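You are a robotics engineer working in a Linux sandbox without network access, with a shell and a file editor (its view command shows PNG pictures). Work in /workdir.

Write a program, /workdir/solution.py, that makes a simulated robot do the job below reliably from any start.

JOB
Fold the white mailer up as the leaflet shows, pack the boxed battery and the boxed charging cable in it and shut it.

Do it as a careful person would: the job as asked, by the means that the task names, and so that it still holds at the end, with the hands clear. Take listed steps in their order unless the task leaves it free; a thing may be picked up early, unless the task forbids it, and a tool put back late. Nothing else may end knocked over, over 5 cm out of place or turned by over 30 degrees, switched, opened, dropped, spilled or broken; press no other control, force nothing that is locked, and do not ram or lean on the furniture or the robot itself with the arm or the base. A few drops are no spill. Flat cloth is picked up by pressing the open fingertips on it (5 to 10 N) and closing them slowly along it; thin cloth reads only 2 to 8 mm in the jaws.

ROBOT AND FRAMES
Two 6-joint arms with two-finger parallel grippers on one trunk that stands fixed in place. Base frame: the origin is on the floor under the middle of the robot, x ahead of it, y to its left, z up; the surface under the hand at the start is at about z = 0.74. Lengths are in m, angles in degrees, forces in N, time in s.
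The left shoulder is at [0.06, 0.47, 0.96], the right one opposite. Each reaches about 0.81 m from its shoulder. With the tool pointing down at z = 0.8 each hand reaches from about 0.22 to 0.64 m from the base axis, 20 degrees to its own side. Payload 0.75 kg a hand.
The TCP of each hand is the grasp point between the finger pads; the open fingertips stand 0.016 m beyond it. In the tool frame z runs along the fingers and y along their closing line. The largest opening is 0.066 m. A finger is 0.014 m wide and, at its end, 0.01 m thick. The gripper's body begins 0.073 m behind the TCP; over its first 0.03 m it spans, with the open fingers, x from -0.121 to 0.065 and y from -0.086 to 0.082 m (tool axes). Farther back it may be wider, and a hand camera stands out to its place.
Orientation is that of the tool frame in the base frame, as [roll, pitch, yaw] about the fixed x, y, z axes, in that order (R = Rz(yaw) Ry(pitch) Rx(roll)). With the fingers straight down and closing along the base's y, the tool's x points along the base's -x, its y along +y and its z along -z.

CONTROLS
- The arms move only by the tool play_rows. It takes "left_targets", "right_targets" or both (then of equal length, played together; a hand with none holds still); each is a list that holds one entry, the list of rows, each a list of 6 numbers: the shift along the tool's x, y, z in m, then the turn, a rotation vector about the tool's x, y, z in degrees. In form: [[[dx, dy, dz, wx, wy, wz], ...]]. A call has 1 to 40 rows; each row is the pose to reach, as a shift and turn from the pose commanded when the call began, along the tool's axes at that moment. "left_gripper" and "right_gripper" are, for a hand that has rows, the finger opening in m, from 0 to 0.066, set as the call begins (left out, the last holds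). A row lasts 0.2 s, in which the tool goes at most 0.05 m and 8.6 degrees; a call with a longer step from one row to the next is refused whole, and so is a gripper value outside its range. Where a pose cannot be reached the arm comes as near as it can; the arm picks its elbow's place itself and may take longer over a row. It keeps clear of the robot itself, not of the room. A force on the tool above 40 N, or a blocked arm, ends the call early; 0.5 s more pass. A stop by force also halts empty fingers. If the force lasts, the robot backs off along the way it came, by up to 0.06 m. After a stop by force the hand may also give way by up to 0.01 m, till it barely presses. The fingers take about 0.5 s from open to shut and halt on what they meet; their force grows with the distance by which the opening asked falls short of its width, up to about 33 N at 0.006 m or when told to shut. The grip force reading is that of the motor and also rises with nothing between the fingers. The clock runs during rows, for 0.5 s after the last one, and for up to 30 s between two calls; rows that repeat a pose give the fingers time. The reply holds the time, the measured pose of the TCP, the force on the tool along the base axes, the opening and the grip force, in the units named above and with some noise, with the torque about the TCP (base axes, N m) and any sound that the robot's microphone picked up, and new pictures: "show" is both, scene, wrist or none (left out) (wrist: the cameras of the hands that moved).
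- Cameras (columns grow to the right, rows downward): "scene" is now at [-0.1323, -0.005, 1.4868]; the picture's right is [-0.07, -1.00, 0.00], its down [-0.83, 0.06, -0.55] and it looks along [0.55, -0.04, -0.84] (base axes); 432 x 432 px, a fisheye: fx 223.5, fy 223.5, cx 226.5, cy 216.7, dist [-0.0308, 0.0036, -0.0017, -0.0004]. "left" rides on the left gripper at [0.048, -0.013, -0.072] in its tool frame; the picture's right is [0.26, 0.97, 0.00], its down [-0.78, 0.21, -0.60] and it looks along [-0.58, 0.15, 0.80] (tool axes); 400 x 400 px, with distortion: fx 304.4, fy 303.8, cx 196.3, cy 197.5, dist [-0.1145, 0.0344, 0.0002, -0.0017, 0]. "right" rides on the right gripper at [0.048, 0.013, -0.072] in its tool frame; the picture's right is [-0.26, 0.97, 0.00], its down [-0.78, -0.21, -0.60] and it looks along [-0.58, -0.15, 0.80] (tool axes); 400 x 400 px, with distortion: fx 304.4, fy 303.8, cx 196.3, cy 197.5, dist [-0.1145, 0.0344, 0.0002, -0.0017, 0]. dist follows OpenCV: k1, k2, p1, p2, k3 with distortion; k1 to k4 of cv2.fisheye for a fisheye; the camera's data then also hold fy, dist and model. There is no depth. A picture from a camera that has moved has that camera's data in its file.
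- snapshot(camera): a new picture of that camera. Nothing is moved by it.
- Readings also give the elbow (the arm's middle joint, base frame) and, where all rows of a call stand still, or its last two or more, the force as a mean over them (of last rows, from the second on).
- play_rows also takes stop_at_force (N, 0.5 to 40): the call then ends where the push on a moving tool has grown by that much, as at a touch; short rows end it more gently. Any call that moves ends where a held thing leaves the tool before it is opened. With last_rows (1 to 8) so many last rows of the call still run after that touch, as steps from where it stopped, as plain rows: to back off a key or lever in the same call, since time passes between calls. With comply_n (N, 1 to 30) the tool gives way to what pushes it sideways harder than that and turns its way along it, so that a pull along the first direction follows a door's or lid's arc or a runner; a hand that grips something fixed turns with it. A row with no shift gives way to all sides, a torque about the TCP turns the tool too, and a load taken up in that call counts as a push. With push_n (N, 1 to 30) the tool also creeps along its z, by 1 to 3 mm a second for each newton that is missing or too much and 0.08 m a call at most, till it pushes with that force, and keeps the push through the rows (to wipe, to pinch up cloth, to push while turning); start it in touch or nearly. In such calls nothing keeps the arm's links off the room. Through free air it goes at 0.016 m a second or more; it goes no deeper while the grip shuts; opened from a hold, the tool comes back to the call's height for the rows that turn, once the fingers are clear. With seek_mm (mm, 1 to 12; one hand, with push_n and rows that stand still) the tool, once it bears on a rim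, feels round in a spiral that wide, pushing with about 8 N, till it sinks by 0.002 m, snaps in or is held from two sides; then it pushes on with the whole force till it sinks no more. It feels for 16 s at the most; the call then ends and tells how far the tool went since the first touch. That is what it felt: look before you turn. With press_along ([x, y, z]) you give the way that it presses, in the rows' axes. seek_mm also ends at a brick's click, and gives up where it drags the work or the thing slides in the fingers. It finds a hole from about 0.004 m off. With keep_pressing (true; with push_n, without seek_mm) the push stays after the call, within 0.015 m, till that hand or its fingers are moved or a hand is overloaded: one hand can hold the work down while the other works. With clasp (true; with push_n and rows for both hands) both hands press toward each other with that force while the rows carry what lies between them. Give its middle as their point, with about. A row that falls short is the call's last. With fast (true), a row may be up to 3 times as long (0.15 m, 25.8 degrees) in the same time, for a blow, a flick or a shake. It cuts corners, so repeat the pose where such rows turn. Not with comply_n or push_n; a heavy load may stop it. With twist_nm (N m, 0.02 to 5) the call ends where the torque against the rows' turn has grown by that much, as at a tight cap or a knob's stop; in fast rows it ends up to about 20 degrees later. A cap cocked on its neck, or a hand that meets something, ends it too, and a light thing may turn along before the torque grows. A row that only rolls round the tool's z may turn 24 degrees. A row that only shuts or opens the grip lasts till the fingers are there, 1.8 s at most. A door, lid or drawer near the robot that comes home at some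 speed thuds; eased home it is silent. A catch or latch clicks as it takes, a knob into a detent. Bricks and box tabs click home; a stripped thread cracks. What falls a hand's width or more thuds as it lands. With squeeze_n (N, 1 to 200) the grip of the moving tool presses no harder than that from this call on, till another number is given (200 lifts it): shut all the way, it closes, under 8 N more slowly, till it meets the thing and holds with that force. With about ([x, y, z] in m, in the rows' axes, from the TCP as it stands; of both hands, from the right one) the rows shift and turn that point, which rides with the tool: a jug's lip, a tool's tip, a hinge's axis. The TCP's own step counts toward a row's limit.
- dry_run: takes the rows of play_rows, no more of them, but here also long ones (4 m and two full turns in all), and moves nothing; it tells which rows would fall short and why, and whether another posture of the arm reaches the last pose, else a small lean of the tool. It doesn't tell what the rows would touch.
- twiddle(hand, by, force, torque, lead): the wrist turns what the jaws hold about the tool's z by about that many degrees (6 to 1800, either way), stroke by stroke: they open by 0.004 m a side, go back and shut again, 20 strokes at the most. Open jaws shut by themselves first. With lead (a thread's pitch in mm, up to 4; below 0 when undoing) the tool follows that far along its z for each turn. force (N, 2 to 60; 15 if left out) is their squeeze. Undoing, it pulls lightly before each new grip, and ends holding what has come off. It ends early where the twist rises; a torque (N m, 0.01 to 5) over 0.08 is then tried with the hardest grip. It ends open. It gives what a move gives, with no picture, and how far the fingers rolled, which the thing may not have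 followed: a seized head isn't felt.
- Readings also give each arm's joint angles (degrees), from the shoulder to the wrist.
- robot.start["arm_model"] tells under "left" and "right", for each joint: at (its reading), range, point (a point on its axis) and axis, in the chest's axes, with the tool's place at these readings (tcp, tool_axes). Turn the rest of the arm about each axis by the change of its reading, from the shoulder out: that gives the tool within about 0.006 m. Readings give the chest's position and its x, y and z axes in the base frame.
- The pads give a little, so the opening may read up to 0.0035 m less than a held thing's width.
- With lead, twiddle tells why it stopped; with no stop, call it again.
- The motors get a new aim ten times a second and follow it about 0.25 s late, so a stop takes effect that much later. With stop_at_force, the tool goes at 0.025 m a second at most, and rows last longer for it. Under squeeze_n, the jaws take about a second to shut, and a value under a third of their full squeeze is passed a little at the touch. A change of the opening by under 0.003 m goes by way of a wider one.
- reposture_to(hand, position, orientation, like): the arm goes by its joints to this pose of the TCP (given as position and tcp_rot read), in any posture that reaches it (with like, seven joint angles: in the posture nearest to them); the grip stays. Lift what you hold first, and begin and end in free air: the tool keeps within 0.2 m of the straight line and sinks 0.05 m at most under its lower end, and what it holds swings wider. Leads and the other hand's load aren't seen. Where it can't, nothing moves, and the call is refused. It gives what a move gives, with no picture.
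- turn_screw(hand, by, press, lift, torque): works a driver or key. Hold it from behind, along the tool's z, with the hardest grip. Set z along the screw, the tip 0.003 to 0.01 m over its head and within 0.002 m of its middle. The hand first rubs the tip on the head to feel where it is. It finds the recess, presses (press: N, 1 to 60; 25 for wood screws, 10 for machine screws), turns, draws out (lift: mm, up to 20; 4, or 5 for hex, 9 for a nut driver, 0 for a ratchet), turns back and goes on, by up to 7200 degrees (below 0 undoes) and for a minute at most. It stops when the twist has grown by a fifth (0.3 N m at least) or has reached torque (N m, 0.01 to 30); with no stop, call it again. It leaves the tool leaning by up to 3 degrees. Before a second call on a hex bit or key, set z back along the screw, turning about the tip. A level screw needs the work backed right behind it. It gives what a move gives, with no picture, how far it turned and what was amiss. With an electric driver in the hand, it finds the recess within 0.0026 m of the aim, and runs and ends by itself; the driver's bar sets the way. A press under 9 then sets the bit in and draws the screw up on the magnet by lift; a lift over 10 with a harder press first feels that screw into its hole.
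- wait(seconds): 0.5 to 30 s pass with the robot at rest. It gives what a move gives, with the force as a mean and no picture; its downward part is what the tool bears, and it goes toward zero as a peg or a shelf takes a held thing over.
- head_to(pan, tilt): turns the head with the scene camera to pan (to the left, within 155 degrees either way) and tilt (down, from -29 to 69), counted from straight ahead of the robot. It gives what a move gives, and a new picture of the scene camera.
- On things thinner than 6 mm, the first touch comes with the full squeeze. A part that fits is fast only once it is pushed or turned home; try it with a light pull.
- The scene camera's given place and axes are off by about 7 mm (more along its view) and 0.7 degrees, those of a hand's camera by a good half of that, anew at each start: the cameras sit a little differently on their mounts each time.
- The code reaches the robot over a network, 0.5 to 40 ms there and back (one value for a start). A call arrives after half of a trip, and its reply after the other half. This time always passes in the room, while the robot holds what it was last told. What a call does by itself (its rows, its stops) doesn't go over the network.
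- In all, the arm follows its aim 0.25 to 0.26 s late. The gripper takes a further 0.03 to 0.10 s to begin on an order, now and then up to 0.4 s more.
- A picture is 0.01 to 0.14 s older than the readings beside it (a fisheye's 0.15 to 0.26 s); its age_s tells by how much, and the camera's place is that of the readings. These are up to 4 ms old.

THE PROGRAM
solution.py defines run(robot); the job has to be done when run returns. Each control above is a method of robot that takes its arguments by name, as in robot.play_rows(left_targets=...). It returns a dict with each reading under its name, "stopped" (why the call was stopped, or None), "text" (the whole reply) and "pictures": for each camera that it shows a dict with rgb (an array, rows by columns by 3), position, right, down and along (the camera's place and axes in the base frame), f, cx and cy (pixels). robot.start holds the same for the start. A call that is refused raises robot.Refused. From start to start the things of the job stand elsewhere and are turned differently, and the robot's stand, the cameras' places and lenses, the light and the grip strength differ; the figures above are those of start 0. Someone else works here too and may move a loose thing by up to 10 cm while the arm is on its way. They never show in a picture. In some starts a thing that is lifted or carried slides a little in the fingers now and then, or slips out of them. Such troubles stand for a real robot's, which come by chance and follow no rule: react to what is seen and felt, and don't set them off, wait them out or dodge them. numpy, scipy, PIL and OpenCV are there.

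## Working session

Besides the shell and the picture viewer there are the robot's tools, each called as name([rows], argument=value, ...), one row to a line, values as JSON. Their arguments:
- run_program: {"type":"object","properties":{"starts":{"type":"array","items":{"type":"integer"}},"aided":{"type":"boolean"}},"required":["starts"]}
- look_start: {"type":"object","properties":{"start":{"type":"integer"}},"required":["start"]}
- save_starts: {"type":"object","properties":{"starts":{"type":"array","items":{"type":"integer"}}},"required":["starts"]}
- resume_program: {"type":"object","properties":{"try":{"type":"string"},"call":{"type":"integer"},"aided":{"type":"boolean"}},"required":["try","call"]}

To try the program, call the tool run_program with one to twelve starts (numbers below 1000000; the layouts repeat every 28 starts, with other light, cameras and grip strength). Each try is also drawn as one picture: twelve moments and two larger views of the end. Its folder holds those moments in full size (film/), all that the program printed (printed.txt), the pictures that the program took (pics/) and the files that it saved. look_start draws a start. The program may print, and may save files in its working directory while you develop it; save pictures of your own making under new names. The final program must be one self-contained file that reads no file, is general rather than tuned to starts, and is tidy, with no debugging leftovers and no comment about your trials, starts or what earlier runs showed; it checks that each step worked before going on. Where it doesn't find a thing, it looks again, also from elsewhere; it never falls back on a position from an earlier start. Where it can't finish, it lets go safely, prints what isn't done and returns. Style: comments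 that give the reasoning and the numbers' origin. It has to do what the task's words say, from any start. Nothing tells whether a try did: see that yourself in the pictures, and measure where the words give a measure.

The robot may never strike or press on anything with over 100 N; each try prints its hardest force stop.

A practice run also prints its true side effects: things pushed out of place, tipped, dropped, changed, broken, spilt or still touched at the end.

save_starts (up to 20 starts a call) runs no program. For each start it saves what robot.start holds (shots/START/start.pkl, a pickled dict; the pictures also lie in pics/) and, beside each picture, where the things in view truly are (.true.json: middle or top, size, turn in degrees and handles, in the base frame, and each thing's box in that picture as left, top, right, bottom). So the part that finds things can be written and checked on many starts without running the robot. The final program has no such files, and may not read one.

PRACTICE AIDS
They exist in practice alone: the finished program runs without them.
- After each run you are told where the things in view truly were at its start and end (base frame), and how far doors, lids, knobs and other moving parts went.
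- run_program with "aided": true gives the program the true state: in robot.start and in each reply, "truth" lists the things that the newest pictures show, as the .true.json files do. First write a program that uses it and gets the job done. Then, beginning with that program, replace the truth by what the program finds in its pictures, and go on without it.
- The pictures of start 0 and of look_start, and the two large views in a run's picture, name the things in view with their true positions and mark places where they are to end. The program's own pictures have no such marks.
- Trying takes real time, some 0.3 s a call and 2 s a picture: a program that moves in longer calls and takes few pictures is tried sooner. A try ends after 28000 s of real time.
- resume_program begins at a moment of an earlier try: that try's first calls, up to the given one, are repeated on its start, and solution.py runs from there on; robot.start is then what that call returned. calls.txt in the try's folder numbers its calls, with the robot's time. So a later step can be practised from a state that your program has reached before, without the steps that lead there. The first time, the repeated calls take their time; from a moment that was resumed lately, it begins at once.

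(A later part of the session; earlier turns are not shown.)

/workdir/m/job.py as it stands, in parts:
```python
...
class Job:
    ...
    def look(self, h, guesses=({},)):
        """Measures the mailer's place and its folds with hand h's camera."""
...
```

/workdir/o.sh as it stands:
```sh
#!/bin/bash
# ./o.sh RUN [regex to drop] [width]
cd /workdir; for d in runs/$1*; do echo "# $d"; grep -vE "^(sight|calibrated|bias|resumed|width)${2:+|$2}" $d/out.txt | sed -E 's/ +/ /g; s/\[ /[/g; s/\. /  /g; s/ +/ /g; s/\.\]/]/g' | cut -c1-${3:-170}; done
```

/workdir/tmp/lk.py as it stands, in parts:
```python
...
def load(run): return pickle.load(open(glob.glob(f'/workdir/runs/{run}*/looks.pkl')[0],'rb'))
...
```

run_program(starts=[0,2,3,4,9,11,12,16], aided=true)

```text
start 0: the program ran to its end; ended at 91 s after 35 calls; force stops 0; side effects: none; picture: runs/074_start0/film.png
truly, at the start (base frame, m): white mailer middle [0.354, -0.003, 0.741], turned -66.0 degrees; boxed battery middle [0.414, -0.304, 0.748], turned -157.0 degrees; white mailer inside top [0.357, -0.002, 0.742], turned -66.0 degrees; boxed charging cable middle [0.39, 0.247, 0.749], turned -104.0 degrees; white mailer right inner wall middle [0.429, -0.169, 0.741], turned to 0.0 degrees (shut 90.0, open 0.0); white mailer right wall top middle [0.416, -0.141, 0.741], turned to 0.0 degrees (shut 90.0, open 0.0); white mailer right front ear middle [0.326, -0.139, 0.741], turned to -0.0 degrees (shut 90.0, open 0.0); white mailer right outer wall middle [0.403, -0.113, 0.741], turned to -0.0 degrees (shut 90.0, open 0.0); white mailer left outer wall middle [0.304, 0.106, 0.741], turned to -0.0 degrees (shut 90.0, open 0.0); white mailer left back ear middle [0.381, 0.132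, 0.741], turned to 0.0 degrees (shut 90.0, open 0.0); white mailer left wall top middle [0.292, 0.135, 0.741], turned to 0.0 degrees (shut 90.0, open 0.0); white mailer right back ear middle [0.473, -0.072, 0.741], turned to 0.0 degrees (shut 90.0, open 0.0); white mailer left inner wall middle [0.279, 0.163, 0.741], turned to 0.0 degrees (shut 90.0, open 0.0); white mailer front wall middle [0.279, -0.037, 0.741], turned to 0.0 degrees (shut 90.0, open 0.0); white mailer left front ear middle [0.234, 0.065, 0.741], turned to -0.0 degrees (shut 90.0, open 0.0); white mailer back wall middle [0.429, 0.031, 0.741], turned to -0.0 degrees (shut 90.0, open 0.0)
truly, at the end (base frame, m): white mailer middle [0.354, -0.003, 0.741], turned -66.0 degrees; boxed battery middle [0.414, -0.304, 0.748], turned -157.0 degrees; white mailer inside top [0.357, -0.002, 0.742], turned -66.0 degrees; boxed charging cable middle [0.39, 0.247, 0.749], turned -104.0 degrees; white mailer left back ear middle [0.381, 0.132, 0.741], turned to 0.0 degrees (shut 90.0, open 0.0); white mailer left lid wing middle [0.462, 0.16, 0.741], turned to 0.0 degrees (shut 90.0, open 0.0); white mailer left inner wall middle [0.279, 0.163, 0.741], turned to 0.0 degrees (shut 90.0, open 0.0); white mailer left wall top middle [0.292, 0.135, 0.741], turned to 0.0 degrees (shut 90.0, open 0.0); white mailer left outer wall middle [0.304, 0.106, 0.741], turned to -0.0 degrees (shut 90.0, open 0.0); white mailer lid middle [0.503, 0.064, 0.741], turned to -0.0 degrees (shut 90.0, open 0.0); white mailer back wall middle [0.429, 0.031, 0.741], turned to -0.0 degrees (shut 90.0, open 0.0); white mailer left front ear middle [0.234, 0.065, 0.741], turned to -0.0 degrees (shut 90.0, open 0.0); replacement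 screen middle [0.305, -0.483, 0.754], turned -90.0 degrees; white mailer tuck flap middle [0.574, 0.096, 0.741], turned to -0.0 degrees (shut 90.0, open 0.0); purple phone middle [0.305, -0.575, 0.757], turned -90.0 degrees; pressure plate middle [0.465, -0.483, 0.757], turned -90.0 degrees
truly, parts that move: white mailer right inner wall turns from 90 (shut) to 0 (open) degrees: 0 at the start, 0 to 0 on the way, 0 at the end; white mailer right wall top turns from 90 (shut) to 0 (open) degrees: 0 at the start, 0 to 0 on the way, 0 at the end; white mailer right front ear turns from 90 (shut) to 0 (open) degrees: -0 at the start, -0 to -0 on the way, -0 at the end; white mailer right outer wall turns from 90 (shut) to 0 (open) degrees: -0 at the start, -0 to -0 on the way, -0 at the end; white mailer left outer wall turns from 90 (shut) to 0 (open) degrees: -0 at the start, -0 to -0 on the way, -0 at the end; white mailer left back ear turns from 90 (shut) to 0 (open) degrees: 0 at the start, 0 to 0 on the way, 0 at the end; white mailer left wall top turns from 90 (shut) to 0 (open) degrees: 0 at the start, 0 to 0 on the way, 0 at the end; white mailer right back ear turns from 90 (shut) to 0 (open) degrees: 0 at the start, 0 to 0 on the way, 0 at the end

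start 2: the program ran to its end; ended at 93 s after 29 calls; force stops 0; side effects: none; picture: runs/074_start2/film.png
truly, at the start (base frame, m): white mailer middle [0.365, 0.01, 0.741], turned -100.0 degrees; boxed battery middle [0.45, -0.31, 0.748], turned -30.0 degrees; white mailer inside top [0.369, 0.009, 0.742], turned -100.0 degrees; boxed charging cable middle [0.344, 0.289, 0.749], turned 66.0 degrees; white mailer left front ear middle [0.304, 0.134, 0.741], turned to -0.0 degrees (shut 90.0, open 0.0); white mailer left outer wall middle [0.385, 0.128, 0.741], turned to -0.0 degrees (shut 90.0, open 0.0); white mailer left wall top middle [0.391, 0.159, 0.741], turned to 0.0 degrees (shut 90.0, open 0.0); white mailer left inner wall middle [0.396, 0.189, 0.741], turned to 0.0 degrees (shut 90.0, open 0.0); white mailer front wall middle [0.284, 0.024, 0.741], turned to 0.0 degrees (shut 90.0, open 0.0); white mailer left back ear middle [0.464, 0.107, 0.741], turned to 0.0 degrees (shut 90.0, open 0.0); white mailer back wall middle [0.447, -0.004, 0.741], turned to -0.0 degrees (shut 90.0, open 0.0); white mailer left lid wing middle [0.546, 0.085, 0.741], turned to 0.0 degrees (shut 90.0, open 0.0); white mailer right front ear middle [0.267, -0.087, 0.741], turned to -0.0 degrees (shut 90.0, open 0.0); white mailer right outer wall middle [0.345, -0.108, 0.741], turned to -0.0 degrees (shut 90.0, open 0.0); white mailer right inner wall middle [0.335, -0.17, 0.741], turned to 0.0 degrees (shut 90.0, open 0.0); white mailer right wall top middle [0.34, -0.139, 0.741], turned to 0.0 degrees (shut 90.0, open 0.0)
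truly, at the end (base frame, m): white mailer middle [0.365, 0.01, 0.741], turned -100.0 degrees; boxed battery middle [0.45, -0.31, 0.748], turned -30.0 degrees; white mailer inside top [0.369, 0.009, 0.742], turned -100.0 degrees; boxed charging cable middle [0.344, 0.289, 0.749], turned 66.0 degrees; white mailer left inner wall middle [0.396, 0.189, 0.741], turned to 0.0 degrees (shut 90.0, open 0.0); white mailer left wall top middle [0.391, 0.159, 0.741], turned to 0.0 degrees (shut 90.0, open 0.0); white mailer left front ear middle [0.304, 0.134, 0.741], turned to -0.0 degrees (shut 90.0, open 0.0); white mailer left outer wall middle [0.385, 0.128, 0.741], turned to -0.0 degrees (shut 90.0, open 0.0); white mailer left back ear middle [0.464, 0.107, 0.741], turned to 0.0 degrees (shut 90.0, open 0.0); replacement screen middle [0.355, -0.483, 0.754], turned -90.0 degrees; white mailer front wall middle [0.284, 0.024, 0.741], turned to 0.0 degrees (shut 90.0, open 0.0); purple phone middle [0.355, -0.575, 0.757], turned -90.0 degrees; white mailer left lid wing middle [0.546, 0.085, 0.741], turned to 0.0 degrees (shut 90.0, open 0.0); white mailer back wall middle [0.447, -0.004, 0.741], turned to -0.0 degrees (shut 90.0, open 0.0); folded blue t-shirt middle [0.461, 0.588, 0.749], turned -91.0 degrees; folded blue t-shirt middle [0.455, 0.596, 0.769], turned -89.0 degrees
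truly, parts that move: white mailer left front ear turns from 90 (shut) to 0 (open) degrees: -0 at the start, -0 to -0 on the way, -0 at the end; white mailer left outer wall turns from 90 (shut) to 0 (open) degrees: -0 at the start, -0 to -0 on the way, -0 at the end; white mailer left wall top turns from 90 (shut) to 0 (open) degrees: 0 at the start, 0 to 0 on the way, 0 at the end; white mailer left inner wall turns from 90 (shut) to 0 (open) degrees: 0 at the start, 0 to 0 on the way, 0 at the end; white mailer front wall turns from 90 (shut) to 0 (open) degrees: 0 at the start, 0 to 0 on the way, 0 at the end; white mailer left back ear turns from 90 (shut) to 0 (open) degrees: 0 at the start, 0 to 0 on the way, 0 at the end; white mailer back wall turns from 90 (shut) to 0 (open) degrees: -0 at the start, -0 to -0 on the way, -0 at the end; white mailer left lid wing turns from 90 (shut) to 0 (open) degrees: 0 at the start, 0 to 0 on the way, 0 at the end

start 3: the program ran to its end; ended at 87 s after 29 calls; force stops 0; side effects: none; picture: runs/074_start3/film.png
truly, at the start (base frame, m): white mailer middle [0.351, -0.007, 0.741], turned -56.0 degrees; boxed battery middle [0.363, -0.34, 0.748], turned 131.0 degrees; white mailer inside top [0.354, -0.004, 0.742], turned -56.0 degrees; boxed charging cable middle [0.379, 0.253, 0.749], turned 56.0 degrees; white mailer left back ear middle [0.356, 0.131, 0.741], turned to 0.0 degrees (shut 90.0, open 0.0); white mailer left outer wall middle [0.284, 0.093, 0.741], turned to -0.0 degrees (shut 90.0, open 0.0); white mailer left wall top middle [0.267, 0.119, 0.741], turned to 0.0 degrees (shut 90.0, open 0.0); white mailer back wall middle [0.42, 0.039, 0.741], turned to -0.0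 degrees (shut 90.0, open 0.0); white mailer left inner wall middle [0.25, 0.145, 0.741], turned to 0.0 degrees (shut 90.0, open 0.0); white mailer left lid wing middle [0.431, 0.172, 0.741], turned to 0.0 degrees (shut 90.0, open 0.0); white mailer left front ear middle [0.222, 0.042, 0.741], turned to -0.0 degrees (shut 90.0, open 0.0); white mailer right front ear middle [0.346, -0.144, 0.741], turned to -0.0 degrees (shut 90.0, open 0.0); white mailer lid middle [0.487, 0.084, 0.741], turned to -0.0 degrees (shut 90.0, open 0.0); white mailer front wall middle [0.283, -0.052, 0.741], turned to 0.0 degrees (shut 90.0, open 0.0); white mailer right outer wall middle [0.417, -0.106, 0.741], turned to -0.0 degrees (shut 90.0, open 0.0); white mailer right wall top middle [0.435, -0.132, 0.741], turned to 0.0 degrees (shut 90.0, open 0.0)
truly, at the end (base frame, m): white mailer middle [0.351, -0.007, 0.741], turned -56.0 degrees; boxed battery middle [0.363, -0.34, 0.748], turned 131.0 degrees; white mailer inside top [0.354, -0.004, 0.742], turned -56.0 degrees; boxed charging cable middle [0.379, 0.253, 0.749], turned 56.0 degrees; white mailer left lid wing middle [0.431, 0.172, 0.741], turned to 0.0 degrees (shut 90.0, open 0.0); white mailer left back ear middle [0.356, 0.131, 0.741], turned to 0.0 degrees (shut 90.0, open 0.0); white mailer left inner wall middle [0.25, 0.145, 0.741], turned to 0.0 degrees (shut 90.0, open 0.0); white mailer left wall top middle [0.267, 0.119, 0.741], turned to 0.0 degrees (shut 90.0, open 0.0); white mailer left outer wall middle [0.284, 0.093, 0.741], turned to -0.0 degrees (shut 90.0, open 0.0); white mailer lid middle [0.487, 0.084, 0.741], turned to -0.0 degrees (shut 90.0, open 0.0); white mailer tuck flap middle [0.552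, 0.128, 0.741], turned to -0.0 degrees (shut 90.0, open 0.0); white mailer back wall middle [0.42, 0.039, 0.741], turned to -0.0 degrees (shut 90.0, open 0.0); replacement screen middle [0.305, -0.533, 0.754], turned -90.0 degrees; white mailer left front ear middle [0.222, 0.042, 0.741], turned to -0.0 degrees (shut 90.0, open 0.0); folded blue t-shirt middle [0.411, 0.538, 0.749], turned -91.0 degrees; folded blue t-shirt middle [0.405, 0.546, 0.769], turned -89.0 degrees
truly, parts that move: white mailer left back ear turns from 90 (shut) to 0 (open) degrees: 0 at the start, 0 to 0 on the way, 0 at the end; white mailer left outer wall turns from 90 (shut) to 0 (open) degrees: -0 at the start, -0 to -0 on the way, -0 at the end; white mailer left wall top turns from 90 (shut) to 0 (open) degrees: 0 at the start, 0 to 0 on the way, 0 at the end; white mailer back wall turns from 90 (shut) to 0 (open) degrees: -0 at the start, -0 to -0 on the way, -0 at the end; white mailer left inner wall turns from 90 (shut) to 0 (open) degrees: 0 at the start, 0 to 0 on the way, 0 at the end; white mailer left lid wing turns from 90 (shut) to 0 (open) degrees: 0 at the start, 0 to 0 on the way, 0 at the end; white mailer left front ear turns from 90 (shut) to 0 (open) degrees: -0 at the start, -0 to -0 on the way, -0 at the end; white mailer right front ear turns from 90 (shut) to 0 (open) degrees: -0 at the start, -0 to -0 on the way, -0 at the end

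start 4: the program ran to its end; ended at 420 s after 178 calls; force stops 0; side effects: spares box front is still touched; picture: runs/074_start4/film.png
truly, at the start (base frame, m): white mailer middle [0.288, 0.027, 0.741], turned -111.0 degrees; boxed battery middle [0.321, -0.375, 0.748], turned -117.0 degrees; white mailer inside top [0.292, 0.026, 0.742], turned -111.0 degrees; boxed charging cable middle [0.51, 0.336, 0.749], turned -18.0 degrees; white mailer left back ear middle [0.404, 0.101, 0.741], turned to 0.0 degrees (shut 90.0, open 0.0); white mailer left wall top middle [0.343, 0.168, 0.741], turned to 0.0 degrees (shut 90.0, open 0.0); white mailer left outer wall middle [0.332, 0.139, 0.741], turned to -0.0 degrees (shut 90.0, open 0.0); white mailer left inner wall middle [0.355, 0.196, 0.741], turned to 0.0 degrees (shut 90.0, open 0.0); white mailer left lid wing middle [0.48, 0.063, 0.741], turned to 0.0 degrees (shut 90.0, open 0.0); white mailer left front ear middle [0.254, 0.161, 0.741], turned to -0.0 degrees (shut 90.0, open 0.0); white mailer back wall middle [0.365, -0.003, 0.741], turned to -0.0 degrees (shut 90.0, open 0.0); white mailer lid middle [0.44, -0.033, 0.741], turned to -0.0 degrees (shut 90.0, open 0.0); white mailer front wall middle [0.211, 0.057, 0.741], turned to 0.0 degrees (shut 90.0, open 0.0); white mailer right back ear middle [0.322, -0.107, 0.741], turned to 0.0 degrees (shut 90.0, open 0.0); white mailer right lid wing middle [0.404, -0.13, 0.741], turned to 0.0 degrees (shut 90.0, open 0.0); white mailer right inner wall middle [0.221, -0.142, 0.741], turned to 0.0 degrees (shut 90.0, open 0.0)
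truly, at the end (base frame, m): white mailer middle [0.344, 0.002, 0.746], turned -89.0 degrees; boxed battery middle [0.321, -0.375, 0.748], turned -117.0 degrees; white mailer inside top [0.348, 0.002, 0.747], turned -89.0 degrees; boxed charging cable middle [0.51, 0.336, 0.749], turned -18.0 degrees; white mailer right front ear middle [0.289, -0.11, 0.778], turned to -9.0 degrees (shut 90.0, open 0.0); white mailer front wall middle [0.29, 0.002, 0.777], turned to 86.0 degrees (shut 90.0, open 0.0); white mailer right outer wall middle [0.346, -0.118, 0.748], turned to 0.4 degrees (shut 90.0, open 0.0); white mailer right wall top middle [0.347, -0.149, 0.749], turned to -0.4 degrees (shut 90.0, open 0.0); white mailer left inner wall middle [0.346, 0.142, 0.819], turned to 17.3 degrees (shut 90.0, open 0.0); white mailer back wall middle [0.404, 0.004, 0.771], turned to 81.2 degrees (shut 90.0, open 0.0); white mailer right back ear middle [0.409, -0.108, 0.771], turned to -8.5 degrees (shut 90.0, open 0.0); white mailer right inner wall middle [0.348, -0.18, 0.75], turned to 0.4 degrees (shut 90.0, open 0.0); white mailer left lid wing middle [0.418, 0.11, 0.85], turned to 0.1 degrees (shut 90.0, open 0.0); white mailer right lid wing middle [0.422, -0.098, 0.854], turned to 0.1 degrees (shut 90.0, open 0.0); white mailer lid middle [0.42, 0.006, 0.851], turned to 0.1 degrees (shut 90.0, open 0.0); white mailer left front ear middle [0.312, 0.092, 0.775], turned to 86.7 degrees (shut 90.0, open 0.0)
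truly, parts that move: white mailer left back ear turns from 90 (shut) to 0 (open) degrees: 0 at the start, -71.6 to 146.7 on the way, 85.7 at the end; white mailer left wall top turns from 90 (shut) to 0 (open) degrees: 0 at the start, 0 to 23.9 on the way, 10.6 at the end; white mailer left outer wall turns from 90 (shut) to 0 (open) degrees: -0 at the start, -0 to 90.8 on the way, 49.1 at the end; white mailer left inner wall turns from 90 (shut) to 0 (open) degrees: 0 at the start, 0 to 35.3 on the way, 17.3 at the end; white mailer left lid wing turns from 90 (shut) to 0 (open) degrees: 0 at the start, 0 to 0.1 on the way, 0.1 at the end; white mailer left front ear turns from 90 (shut) to 0 (open) degrees: -0 at the start, -23.1 to 148.4 on the way, 86.7 at the end; white mailer back wall turns from 90 (shut) to 0 (open) degrees: -0 at the start, -0.1 to 149.5 on the way, 81.2 at the end; white mailer lid turns from 90 (shut) to 0 (open) degrees: -0 at the start, -0 to 0.1 on the way, 0.1 at the end

start 9: the program ran to its end; ended at 1017 s after 476 calls; force stops 0; side effects: none; picture: runs/074_start9/film.png
truly, at the start (base frame, m): white mailer middle [0.35, 0.007, 0.741], turned -124.0 degrees; boxed battery middle [0.399, -0.312, 0.748], turned 23.0 degrees; white mailer inside top [0.353, 0.005, 0.742], turned -124.0 degrees; boxed charging cable middle [0.253, 0.338, 0.749], turned -25.0 degrees; white mailer right lid wing middle [0.429, -0.171, 0.741], turned to 0.0 degrees (shut 90.0, open 0.0); white mailer right back ear middle [0.354, -0.131, 0.741], turned to 0.0 degrees (shut 90.0, open 0.0); white mailer left inner wall middle [0.451, 0.158, 0.741], turned to 0.0 degrees (shut 90.0, open 0.0); white mailer left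 wall top middle [0.434, 0.133, 0.741], turned to 0.0 degrees (shut 90.0, open 0.0); white mailer left front ear middle [0.345, 0.145, 0.741], turned to -0.0 degrees (shut 90.0, open 0.0); white mailer left outer wall middle [0.416, 0.107, 0.741], turned to -0.0 degrees (shut 90.0, open 0.0); white mailer right outer wall middle [0.283, -0.092, 0.741], turned to -0.0 degrees (shut 90.0, open 0.0); white mailer lid middle [0.486, -0.084, 0.741], turned to -0.0 degrees (shut 90.0, open 0.0); white mailer back wall middle [0.418, -0.039, 0.741], turned to -0.0 degrees (shut 90.0, open 0.0); white mailer right inner wall middle [0.248, -0.144, 0.741], turned to 0.0 degrees (shut 90.0, open 0.0); white mailer left back ear middle [0.479, 0.055, 0.741], turned to 0.0 degrees (shut 90.0, open 0.0); white mailer tuck flap middle [0.551, -0.128, 0.741], turned to -0.0 degrees (shut 90.0, open 0.0)
truly, at the end (base frame, m): white mailer middle [0.341, 0.009, 0.741], turned -91.0 degrees; boxed battery middle [0.342, -0.037, 0.75], turned 91.0 degrees; white mailer inside top [0.345, 0.009, 0.742], turned -91.0 degrees; boxed charging cable middle [0.344, 0.034, 0.751], turned 89.0 degrees; white mailer left lid wing middle [0.381, 0.087, 0.854], turned to 99.2 degrees (shut 90.0, open 0.0); white mailer lid middle [0.401, 0.008, 0.851], turned to 1.4 degrees (shut 90.0, open 0.0); white mailer tuck flap middle [0.406, 0.008, 0.929], turned to -1.2 degrees (shut 90.0, open 0.0); white mailer back wall middle [0.397, 0.008, 0.77], turned to 85.8 degrees (shut 90.0, open 0.0); white mailer front wall middle [0.287, 0.009, 0.77], turned to 89.3 degrees (shut 90.0, open 0.0); white mailer right lid wing middle [0.379, -0.073, 0.854], turned to 93.6 degrees (shut 90.0, open 0.0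); white mailer right wall top middle [0.34, -0.08, 0.799], turned to 88.7 degrees (shut 90.0, open 0.0); white mailer right inner wall middle [0.34, -0.077, 0.771], turned to 90.5 degrees (shut 90.0, open 0.0); white mailer right back ear middle [0.372, -0.08, 0.77], turned to 89.4 degrees (shut 90.0, open 0.0); white mailer right outer wall middle [0.34, -0.082, 0.77], turned to 89.5 degrees (shut 90.0, open 0.0); replacement screen middle [0.305, -0.483, 0.754], turned -90.0 degrees; white mailer right front ear middle [0.309, -0.079, 0.769], turned to 89.5 degrees (shut 90.0, open 0.0)
truly, parts that move: white mailer right lid wing turns from 90 (shut) to 0 (open) degrees: 0 at the start, 0 to 160.1 on the way, 93.6 at the end; white mailer right back ear turns from 90 (shut) to 0 (open) degrees: 0 at the start, -19.4 to 146.3 on the way, 89.4 at the end; white mailer left inner wall turns from 90 (shut) to 0 (open) degrees: 0 at the start, 0 to 108.8 on the way, 90.7 at the end; white mailer left wall top turns from 90 (shut) to 0 (open) degrees: 0 at the start, 0 to 102.7 on the way, 88.6 at the end; white mailer left front ear turns from 90 (shut) to 0 (open) degrees: -0 at the start, -25.5 to 153 on the way, 89.5 at the end; white mailer left outer wall turns from 90 (shut) to 0 (open) degrees: -0 at the start, -0 to 90.5 on the way, 89.5 at the end; white mailer right outer wall turns from 90 (shut) to 0 (open) degrees: -0 at the start, -3.8 to 90.5 on the way, 89.5 at the end; white mailer lid turns from 90 (shut) to 0 (open) degrees: -0 at the start, -0 to 3.9 on the way, 1.4 at the end

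start 11: the program ran to its end; ended at 524 s after 225 calls; force stops 0; side effects: spares box front is still touched; picture: runs/074_start11/film.png
truly, at the start (base frame, m): white mailer middle [0.356, 0.086, 0.741], turned -102.0 degrees; boxed battery middle [0.336, -0.231, 0.748], turned -92.0 degrees; white mailer inside top [0.36, 0.085, 0.742], turned -102.0 degrees; boxed charging cable middle [0.383, 0.418, 0.749], turned -177.0 degrees; white mailer right outer wall middle [0.332, -0.031, 0.741], turned to -0.0 degrees (shut 90.0, open 0.0); white mailer right wall top middle [0.326, -0.062, 0.741], turned to 0.0 degrees (shut 90.0, open 0.0); white mailer right inner wall middle [0.319, -0.092, 0.741], turned to 0.0 degrees (shut 90.0, open 0.0); white mailer right back ear middle [0.413, -0.04, 0.741], turned to 0.0 degrees (shut 90.0, open 0.0); white mailer right front ear middle [0.254, -0.007, 0.741], turned to -0.0 degrees (shut 90.0, open 0.0); white mailer back wall middle [0.437, 0.07, 0.741], turned to -0.0 degrees (shut 90.0, open 0.0); white mailer right lid wing middle [0.497, -0.049, 0.741], turned to 0.0 degrees (shut 90.0, open 0.0); white mailer front wall middle [0.275, 0.103, 0.741], turned to 0.0 degrees (shut 90.0, open 0.0); white mailer lid middle [0.516, 0.053, 0.741], turned to -0.0 degrees (shut 90.0, open 0.0); white mailer left wall top middle [0.386, 0.234, 0.741], turned to 0.0 degrees (shut 90.0, open 0.0); white mailer left front ear middle [0.299, 0.212, 0.741], turned to -0.0 degrees (shut 90.0, open 0.0); white mailer left outer wall middle [0.38, 0.204, 0.741], turned to -0.0 degrees (shut 90.0, open 0.0)
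truly, at the end (base frame, m): white mailer middle [0.358, 0.007, 0.741], turned -90.0 degrees; boxed battery middle [0.476, -0.259, 0.748], turned 91.0 degrees; white mailer inside top [0.362, 0.007, 0.742], turned -90.0 degrees; boxed charging cable middle [0.383, 0.418, 0.749], turned -177.0 degrees; white mailer right front ear middle [0.299, -0.104, 0.768], turned to -11.7 degrees (shut 90.0, open 0.0); white mailer front wall middle [0.305, 0.008, 0.77], turned to 89.5 degrees (shut 90.0, open 0.0); white mailer right outer wall middle [0.358, -0.113, 0.741], turned to 0.2 degrees (shut 90.0, open 0.0); white mailer right wall top middle [0.357, -0.144, 0.741], turned to -0.4 degrees (shut 90.0, open 0.0); white mailer right back ear middle [0.416, -0.105, 0.768], turned to -7.2 degrees (shut 90.0, open 0.0); white mailer back wall middle [0.414, 0.007, 0.77], turned to 85.8 degrees (shut 90.0, open 0.0); white mailer right lid wing middle [0.419, -0.097, 0.853], turned to 0.1 degrees (shut 90.0, open 0.0); white mailer left lid wing middle [0.419, 0.111, 0.853], turned to 1.4 degrees (shut 90.0, open 0.0); white mailer lid middle [0.419, 0.007, 0.851], turned to 1.0 degrees (shut 90.0, open 0.0); white mailer right inner wall middle [0.357, -0.175, 0.741], turned to 0.4 degrees (shut 90.0, open 0.0); white mailer left wall top middle [0.359, 0.096, 0.799], turned to 89.7 degrees (shut 90.0, open 0.0); white mailer left outer wall middle [0.359, 0.098, 0.77], turned to 89.5 degrees (shut 90.0, open 0.0)
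truly, parts that move: white mailer right outer wall turns from 90 (shut) to 0 (open) degrees: -0 at the start, -3.1 to 0.4 on the way, 0.2 at the end; white mailer right wall top turns from 90 (shut) to 0 (open) degrees: 0 at the start, -1.2 to 0.5 on the way, -0.4 at the end; white mailer right inner wall turns from 90 (shut) to 0 (open) degrees: 0 at the start, 0 to 1.9 on the way, 0.4 at the end; white mailer right back ear turns from 90 (shut) to 0 (open) degrees: 0 at the start, -18.9 to 0.2 on the way, -7.2 at the end; white mailer right front ear turns from 90 (shut) to 0 (open) degrees: -0 at the start, -27.7 to -0 on the way, -11.7 at the end; white mailer back wall turns from 90 (shut) to 0 (open) degrees: -0 at the start, -0.1 to 101.1 on the way, 85.8 at the end; white mailer right lid wing turns from 90 (shut) to 0 (open) degrees: 0 at the start, 0 to 0.1 on the way, 0.1 at the end; white mailer front wall turns from 90 (shut) to 0 (open) degrees: 0 at the start, 0 to 149.3 on the way, 89.5 at the end

start 12: the program ran to its end; ended at 507 s after 216 calls; force stops 0; side effects: spares box front is still touched; picture: runs/074_start12/film.png
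truly, at the start (base frame, m): white mailer middle [0.297, 0.068, 0.741], turned -91.0 degrees; boxed battery middle [0.538, -0.212, 0.748], turned 123.0 degrees; white mailer inside top [0.301, 0.068, 0.742], turned -91.0 degrees; boxed charging cable middle [0.521, 0.329, 0.749], turned 27.0 degrees; white mailer left back ear middle [0.381, 0.178, 0.741], turned to 0.0 degrees (shut 90.0, open 0.0); white mailer left wall top middle [0.301, 0.219, 0.741], turned to 0.0 degrees (shut 90.0, open 0.0); white mailer left inner wall middle [0.302, 0.25, 0.741], turned to 0.0 degrees (shut 90.0, open 0.0); white mailer left outer wall middle [0.3, 0.188, 0.741], turned to -0.0 degrees (shut 90.0, open 0.0); white mailer left lid wing middle [0.465, 0.168, 0.741], turned to 0.0 degrees (shut 90.0, open 0.0); white mailer left front ear middle [0.219, 0.182, 0.741], turned to -0.0 degrees (shut 90.0, open 0.0); white mailer back wall middle [0.38, 0.066, 0.741], turned to -0.0 degrees (shut 90.0, open 0.0); end stop middle [0.43, -0.619, 0.76], turned -90.0 degrees; bed pad middle [0.305, -0.617, 0.755], turned -90.0 degrees; white mailer lid middle [0.461, 0.064, 0.741], turned to -0.0 degrees (shut 90.0, open 0.0); white mailer front wall middle [0.215, 0.07, 0.741], turned to 0.0 degrees (shut 90.0, open 0.0); end stop middle [0.498, -0.619, 0.76], turned -90.0 degrees
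truly, at the end (base frame, m): white mailer middle [0.339, 0.011, 0.741], turned -90.0 degrees; boxed battery middle [0.538, -0.212, 0.748], turned 123.0 degrees; white mailer inside top [0.343, 0.011, 0.742], turned -90.0 degrees; boxed charging cable middle [0.521, 0.329, 0.749], turned 27.0 degrees; white mailer right front ear middle [0.283, -0.1, 0.768], turned to -5.7 degrees (shut 90.0, open 0.0); white mailer front wall middle [0.286, 0.011, 0.77], turned to 89.7 degrees (shut 90.0, open 0.0); white mailer right outer wall middle [0.339, -0.109, 0.741], turned to 0.2 degrees (shut 90.0, open 0.0); white mailer right wall top middle [0.339, -0.14, 0.741], turned to -0.8 degrees (shut 90.0, open 0.0); white mailer right back ear middle [0.398, -0.101, 0.768], turned to -8.5 degrees (shut 90.0, open 0.0); white mailer back wall middle [0.395, 0.011, 0.77], turned to 85.6 degrees (shut 90.0, open 0.0); white mailer left lid wing middle [0.401, 0.115, 0.852], turned to 1.4 degrees (shut 90.0, open 0.0); white mailer right lid wing middle [0.4, -0.094, 0.852], turned to 0.1 degrees (shut 90.0, open 0.0); white mailer right inner wall middle [0.338, -0.171, 0.741], turned to 0.7 degrees (shut 90.0, open 0.0); white mailer lid middle [0.4, 0.011, 0.851], turned to 1.1 degrees (shut 90.0, open 0.0); white mailer left wall top middle [0.34, 0.1, 0.799], turned to 88.4 degrees (shut 90.0, open 0.0); white mailer left inner wall middle [0.34, 0.097, 0.771], turned to 91.9 degrees (shut 90.0, open 0.0)
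truly, parts that move: white mailer left back ear turns from 90 (shut) to 0 (open) degrees: 0 at the start, -72.6 to 145 on the way, 89.3 at the end; white mailer left wall top turns from 90 (shut) to 0 (open) degrees: 0 at the start, -0.2 to 100.6 on the way, 88.4 at the end; white mailer left inner wall turns from 90 (shut) to 0 (open) degrees: 0 at the start, 0 to 109.2 on the way, 91.9 at the end; white mailer left outer wall turns from 90 (shut) to 0 (open) degrees: -0 at the start, -0.1 to 90.5 on the way, 89.6 at the end; white mailer left lid wing turns from 90 (shut) to 0 (open) degrees: 0 at the start, 0 to 3.8 on the way, 1.4 at the end; white mailer left front ear turns from 90 (shut) to 0 (open) degrees: -0 at the start, -18.4 to 157.9 on the way, 89.4 at the end; white mailer back wall turns from 90 (shut) to 0 (open) degrees: -0 at the start, -0.1 to 149.6 on the way, 85.6 at the end; white mailer lid turns from 90 (shut) to 0 (open) degrees: -0 at the start, -0.3 to 2.9 on the way, 1.1 at the end

start 16: the program ran to its end; ended at 1056 s after 497 calls; force stops 0; side effects: none; picture: runs/074_start16/film.png
truly, at the start (base frame, m): white mailer middle [0.311, -0.053, 0.741], turned -81.0 degrees; boxed battery middle [0.417, -0.309, 0.748], turned -11.0 degrees; white mailer inside top [0.315, -0.053, 0.742], turned -81.0 degrees; boxed charging cable middle [0.273, 0.239, 0.749], turned 72.0 degrees; white mailer left back ear middle [0.373, 0.07, 0.741], turned to 0.0 degrees (shut 90.0, open 0.0); white mailer left outer wall middle [0.292, 0.065, 0.741], turned to -0.0 degrees (shut 90.0, open 0.0); white mailer right wall top middle [0.335, -0.203, 0.741], turned to 0.0 degrees (shut 90.0, open 0.0); white mailer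 right outer wall middle [0.33, -0.172, 0.741], turned to -0.0 degrees (shut 90.0, open 0.0); white mailer left wall top middle [0.287, 0.096, 0.741], turned to 0.0 degrees (shut 90.0, open 0.0); white mailer right inner wall middle [0.34, -0.233, 0.741], turned to 0.0 degrees (shut 90.0, open 0.0); white mailer right back ear middle [0.409, -0.151, 0.741], turned to 0.0 degrees (shut 90.0, open 0.0); white mailer left inner wall middle [0.282, 0.126, 0.741], turned to 0.0 degrees (shut 90.0, open 0.0); white mailer back wall middle [0.393, -0.04, 0.741], turned to -0.0 degrees (shut 90.0, open 0.0); white mailer left lid wing middle [0.458, 0.075, 0.741], turned to 0.0 degrees (shut 90.0, open 0.0); white mailer right front ear middle [0.249, -0.177, 0.741], turned to -0.0 degrees (shut 90.0, open 0.0); white mailer left front ear middle [0.214, 0.044, 0.741], turned to -0.0 degrees (shut 90.0, open 0.0)
truly, at the end (base frame, m): white mailer middle [0.336, -0.006, 0.741], turned -87.0 degrees; boxed battery middle [0.341, -0.05, 0.75], turned 97.0 degrees; white mailer inside top [0.34, -0.006, 0.742], turned -87.0 degrees; boxed charging cable middle [0.34, 0.021, 0.751], turned -86.0 degrees; white mailer left lid wing middle [0.374, 0.077, 0.854], turned to 96.2 degrees (shut 90.0, open 0.0); white mailer lid middle [0.399, -0.002, 0.851], turned to -1.3 degrees (shut 90.0, open 0.0); white mailer tuck flap middle [0.406, -0.002, 0.929], turned to 1.1 degrees (shut 90.0, open 0.0); white mailer back wall middle [0.392, -0.003, 0.77], turned to 85.6 degrees (shut 90.0, open 0.0); white mailer front wall middle [0.283, -0.009, 0.77], turned to 89.5 degrees (shut 90.0, open 0.0); white mailer right lid wing middle [0.382, -0.083, 0.854], turned to 96.3 degrees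 (shut 90.0, open 0.0); white mailer right wall top middle [0.341, -0.094, 0.799], turned to 89.6 degrees (shut 90.0, open 0.0); white mailer right back ear middle [0.373, -0.092, 0.77], turned to 89.4 degrees (shut 90.0, open 0.0); white mailer right inner wall middle [0.341, -0.092, 0.771], turned to 89.6 degrees (shut 90.0, open 0.0); white mailer right outer wall middle [0.341, -0.097, 0.77], turned to 89.5 degrees (shut 90.0, open 0.0); white mailer right front ear middle [0.311, -0.096, 0.769], turned to 89.5 degrees (shut 90.0, open 0.0); replacement screen middle [0.305, -0.533, 0.754], turned -90.0 degrees
truly, parts that move: white mailer left back ear turns from 90 (shut) to 0 (open) degrees: 0 at the start, -72.4 to 145.3 on the way, 89.4 at the end; white mailer left outer wall turns from 90 (shut) to 0 (open) degrees: -0 at the start, -0 to 90.5 on the way, 89.5 at the end; white mailer right wall top turns from 90 (shut) to 0 (open) degrees: 0 at the start, -0.5 to 102.5 on the way, 89.6 at the end; white mailer right outer wall turns from 90 (shut) to 0 (open) degrees: -0 at the start, -4.2 to 90.5 on the way, 89.5 at the end; white mailer left wall top turns from 90 (shut) to 0 (open) degrees: 0 at the start, -0.1 to 102.3 on the way, 89.2 at the end; white mailer right inner wall turns from 90 (shut) to 0 (open) degrees: 0 at the start, 0 to 107.9 on the way, 89.6 at the end; white mailer right back ear turns from 90 (shut) to 0 (open) degrees: 0 at the start, -18.9 to 151.8 on the way, 89.4 at the end; white mailer left inner wall turns from 90 (shut) to 0 (open) degrees: 0 at the start, 0 to 108.3 on the way, 90.1 at the end
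```

```bash
cd /workdir; for d in runs/074*; do echo "$d $(grep -E '^(==|FAIL)' $d/out.txt | tail -2 | cut -c1-200 | tr '\n' ' ')"; done
```

```text
runs/074_start0 == 1 laying the mailer straight call 27 t 75.0 real 116 FAIL AttributeError("'Job' object has no attribute 'bias'") ['square_up:936', 'clear_way:1392', 'pick:1330', 'measure:683', 'audit_item:1514', 'true_item:1512'] 
runs/074_start11 == 5 left side call 143 t 354.5 real 577 FAIL Failed('the mailer does not look as it should') ['<lambda>:1434', 'fold_side:1183', 'look:899'] 
runs/074_start12 == 5 left side call 134 t 337.6 real 559 FAIL Failed('the mailer does not look as it should') ['<lambda>:1434', 'fold_side:1183', 'look:899'] 
runs/074_start16 == 10 left wing call 398 t 852.6 real 1722 FAIL Failed('the left wing would not stay folded') ['<lambda>:1436', 'fold_wing:1230'] 
runs/074_start2 == 1 laying the mailer straight call 21 t 76.2 real 114 FAIL AttributeError("'Job' object has no attribute 'bias'") ['square_up:936', 'clear_way:1392', 'pick:1330', 'measure:683', 'audit_item:1514', 'true_item:1512'] 
runs/074_start3 == 1 laying the mailer straight call 21 t 71.8 real 111 FAIL AttributeError("'Job' object has no attribute 'bias'") ['square_up:936', 'clear_way:1392', 'pick:1330', 'measure:683', 'audit_item:1514', 'true_item:1512'] 
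runs/074_start4 == 5 left side call 127 t 317.8 real 550 FAIL Failed('the mailer does not look as it should') ['<lambda>:1434', 'fold_side:1183', 'look:899'] 
runs/074_start9 == 10 left wing call 377 t 820.9 real 1579 FAIL Failed('the left wing would not stay folded') ['<lambda>:1436', 'fold_wing:1230'] 
```

```bash
cd /workdir; export OMP_NUM_THREADS=1
./o.sh 074_start9 "T [0-9]+ (pass1|peak|dragged|pinch|front|back|astride|stroke)|==" 150 | tail -n +8; for s in 4 11 12; do grep -E "^(L|sight)" runs/074_start$s/out.txt | tail -5 | cut -c1-130; done;  python3 -c "
import pickle
for r in (4,11,12,9,16): print(r,[x['n'] for x in pickle.load(open(f'runs/074_start{r}/looks.pkl','rb'))][-7:])"
```

```text
L 137 share 0.83 n 114 doubt 0.5 moved [-0.7 1.2 0.4] err [-1.8 1.1 -0.3] Lo=nan/0 Lt=nan/0 Li=nan/0
T 166 side peak off [4.3 -2.7 -0.7] [0 1 1] Lfe=90 Lo=90 Lt=17 Li=35
L 171 share 0.67 n 93 doubt 0.7 moved [4.1 -2 -0.6] err [-1.9 0.1 0.2] Lo=nan/60 Lt=nan/0 Li=17/0
call 191 ['stopped in row 4 (left hand): the held thing left the tool; the commanded pose is now the measured one']
T 197 shut w5.5 off [1.9 0.5 0.2] [-1 2 2] Lt=71 Li=109
call 199 ['heard: click, click']
L 205 share 0.61 n 70 doubt 1.1 moved [1.1 0.8 0.9] err [-1.2 -0.1 -0.2] Lo=nan/90 Lt=89/90 Li=91/90
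L 212 share 0.66 n 85 doubt 1.0 moved [1.3 0.2 0.1] err [-0.8 1.2 -0.3] 
L 223 share 0.79 n 108 doubt 0.6 moved [0.4 -2.8 0.1] err [-0.4 0.7 -0.1] Ro=0/0 Rt=nan/0 Ri=nan/0
T 252 side peak off [2.6 -0.6 0.6] [1 1 -1] Rfe=90 Ro=90 Rt=16 Ri=36
L 257 share 0.93 n 146 doubt 0.7 moved [2.7 -0.8 0.7] err [-0.3 0.5 -0.2] Ro=nan/49 Rt=nan/6 Ri=17/16
T 277 shut w5.8 off [1.4 -0.9 -0.1] [1 0 3] Rt=76 Ri=104
call 279 ['heard: click, click']
L 285 share 0.90 n 111 doubt 0.5 moved [0.3 -1.5 -0.4] err [-0.1 0.8 -0 ] Ro=90/90 Rt=89/90 Ri=nan/90
L 292 share 0.90 n 114 doubt 0.5 moved [-1 1.9 0.2] err [-0.4 0.9 -0 ] 
L 295 share 0.88 n 110 doubt 0.5 moved [0.4 -0.9 0 ] err [-0.5 0.9 0.1] 
I 299 battery score 0.48 share 0.88 n 152 z -1.2 err [-0.1 0.7 -0.6]
I 301 battery score 0.48 share 0.96 n 159 z -1.1 err [0 0.7 -0.6]
H 307 battery w 50.9 ((0.91), ([0.7, 0.1, 0.8, 0.1, -0.5, 0.1])) (([0.8, -0.5, 2.7]), 0)
I 315 battery score 0.43 share 0.81 n 114 z 1.2 err [1 0.5 -0.4]
T 317 packed off [0.5 -0.9 -0.1] [1 -2 -1] Rt=89 Ri=91 ('battery', ([46.9, 1.1, 10 ]), 2) ('cable', ([-327.3, -97.7, 9 ]), 66)
L 322 share 0.66 n 80 doubt 0.8 moved [0.5 -0.9 0 ] err [-1 0.5 -0.2] 
I 332 cable score 0.51 share 0.89 n 134 z 0.1 err [-0.7 0.6 -0.1]
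I 334 cable score 0.48 share 0.82 n 127 z -0.4 err [-0.6 0.8 0.1]
H 340 cable w 44.3 ((0.84), ([0.3, 0.6, 0.8, -0.8, 0.5, 0.2])) (([-0.1, 1.2, 2 ]), 0)
I 346 cable score 0.34 share 0.55 n 83 z 2.1 err [-0.5 -0.1 -0.2]
T 348 packed off [0.9 -0.5 0.2] [-0 -1 -0] ('battery', ([46.6, 1.7, 10 ]), 2) ('cable', ([-25.5, 3.1, 11 ]), 0)
L 352 share 0.90 n 112 doubt 0.5 moved [0.9 -0.6 0.2] err [-0.1 0.8 0 ] Rw=0/1
L 376 share 0.86 n 118 doubt 0.6 moved [-0.6 -0.5 -0.7] err [-0.8 0.5 0.4] Rw=94/91
L 381 share 0.60 n 74 doubt 0.8 moved [0.7 -0.4 -0.4] err [-1.4 0 0.2] Lw=1/1
L 384 share 0.73 n 144 doubt 0.7 moved [0.7 -0.4 -0.4] err [-3 0.2 0.2] Lw=1/0
L 408 share 0.65 n 80 doubt 0.8 moved [0 -1 1.3] err [-1.4 -0.3 -0.5] Lw=99/61
L 432 share 0.69 n 94 doubt 0.7 moved [1.4 1 0.7] err [-1.4 0.5 -0.9] Lw=99/60
L 456 share 0.68 n 88 doubt 0.7 moved [1.1 -0.1 0.3] err [-1.5 -0.2 -0.5] Lw=99/61
FAIL Failed('the left wing would not stay folded') ['<lambda>:1436', 'fold_wing:1230']
L 137 share 0.80 n 123 doubt 0.5 moved [-0.1 -0.4  0.3] err [-0.  -0.2 -0.6] Lo=nan/0 Lt=nan/0 Li=nan/0
L 171 share 0.53 n 78 doubt 1.2 moved [1.1 0.2 0.7] err [ 2.2  0.9 -0.5] Lo=nan/48 Lt=11/3 Li=17/34
L 174 share 0.57 n 90 doubt 1.4 moved [1.1 0.3 0.8] err [ 1.1 -2.9 -0.7] Lo=nan/50 Lt=nan/55 Li=17/60
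sight 0.51 (([349. ,  -1.3, -88.9]), (0.76))
L 178 share 0.54 n 82 doubt 1.4 moved [-2.8  3.2  0. ] err [ 2.1 -8.1 -0.7] back=81/78 Lo=nan/41 Lt=nan/3 Li=17/33
L 187 share 0.85 n 123 doubt 0.7 moved [2.5 0.3 0.2] err [ 0.6 -0.6 -0.7] Lo=nan/49 Lt=nan/6 Li=14/17
L 218 share 0.50 n 65 doubt 0.9 moved [-0.9  1.5  1.2] err [ 1.  -1.6 -0.9] Lo=90/90 Lt=90/90 Li=nan/90
L 221 share 0.53 n 104 doubt 0.9 moved [-0.9  1.5  1.2] err [-0.2 -1.8 -0.7] Lo=90/90 Lt=90/90 Li=nan/90
sight 0.52 (([356.1,   9.5, -90.2]), (0.91))
L 225 share 0.50 n 63 doubt 0.9 moved [ 1.8 -2.2  0. ] err [ 0.6 -1.5 -1. ] Lo=90/90 Lt=90/90 Li=nan/90
L 178 share 0.87 n 131 doubt 0.9 moved [4.5 1.1 0.4] err [-0.7 -0.1 -0.5] Lo=nan/49 Lt=1/6 Li=22/16 Lfe=92/88
L 209 share 0.28 n 45 doubt 0.9 moved [0.2 0.9 1.3] err [  5.7 -21.6  -0.9] Lo=nan/90 Lt=88/90 Li=92/90
L 212 share 0.60 n 90 doubt 1.0 moved [0.4 1.  1.2] err [-1.2 -0.7 -0.7] Lo=90/90 Lt=88/90 Li=nan/90
sight 0.54 (([339.7,   8.8, -91.7]), (0.93))
L 216 share 0.34 n 52 doubt 0.6 moved [-3.   1.4  1.6] err [  4.5 -21.6  -0.6] Lo=nan/90 Lt=88/90 Li=92/90
4 [81, 98, 126, 136, 170, 173, 177]
11 [114, 142, 152, 186, 217, 220, 224]
12 [105, 133, 143, 177, 208, 211, 215]
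9 [351, 375, 380, 383, 407, 431, 455]
16 [372, 396, 401, 404, 428, 452, 476]
```

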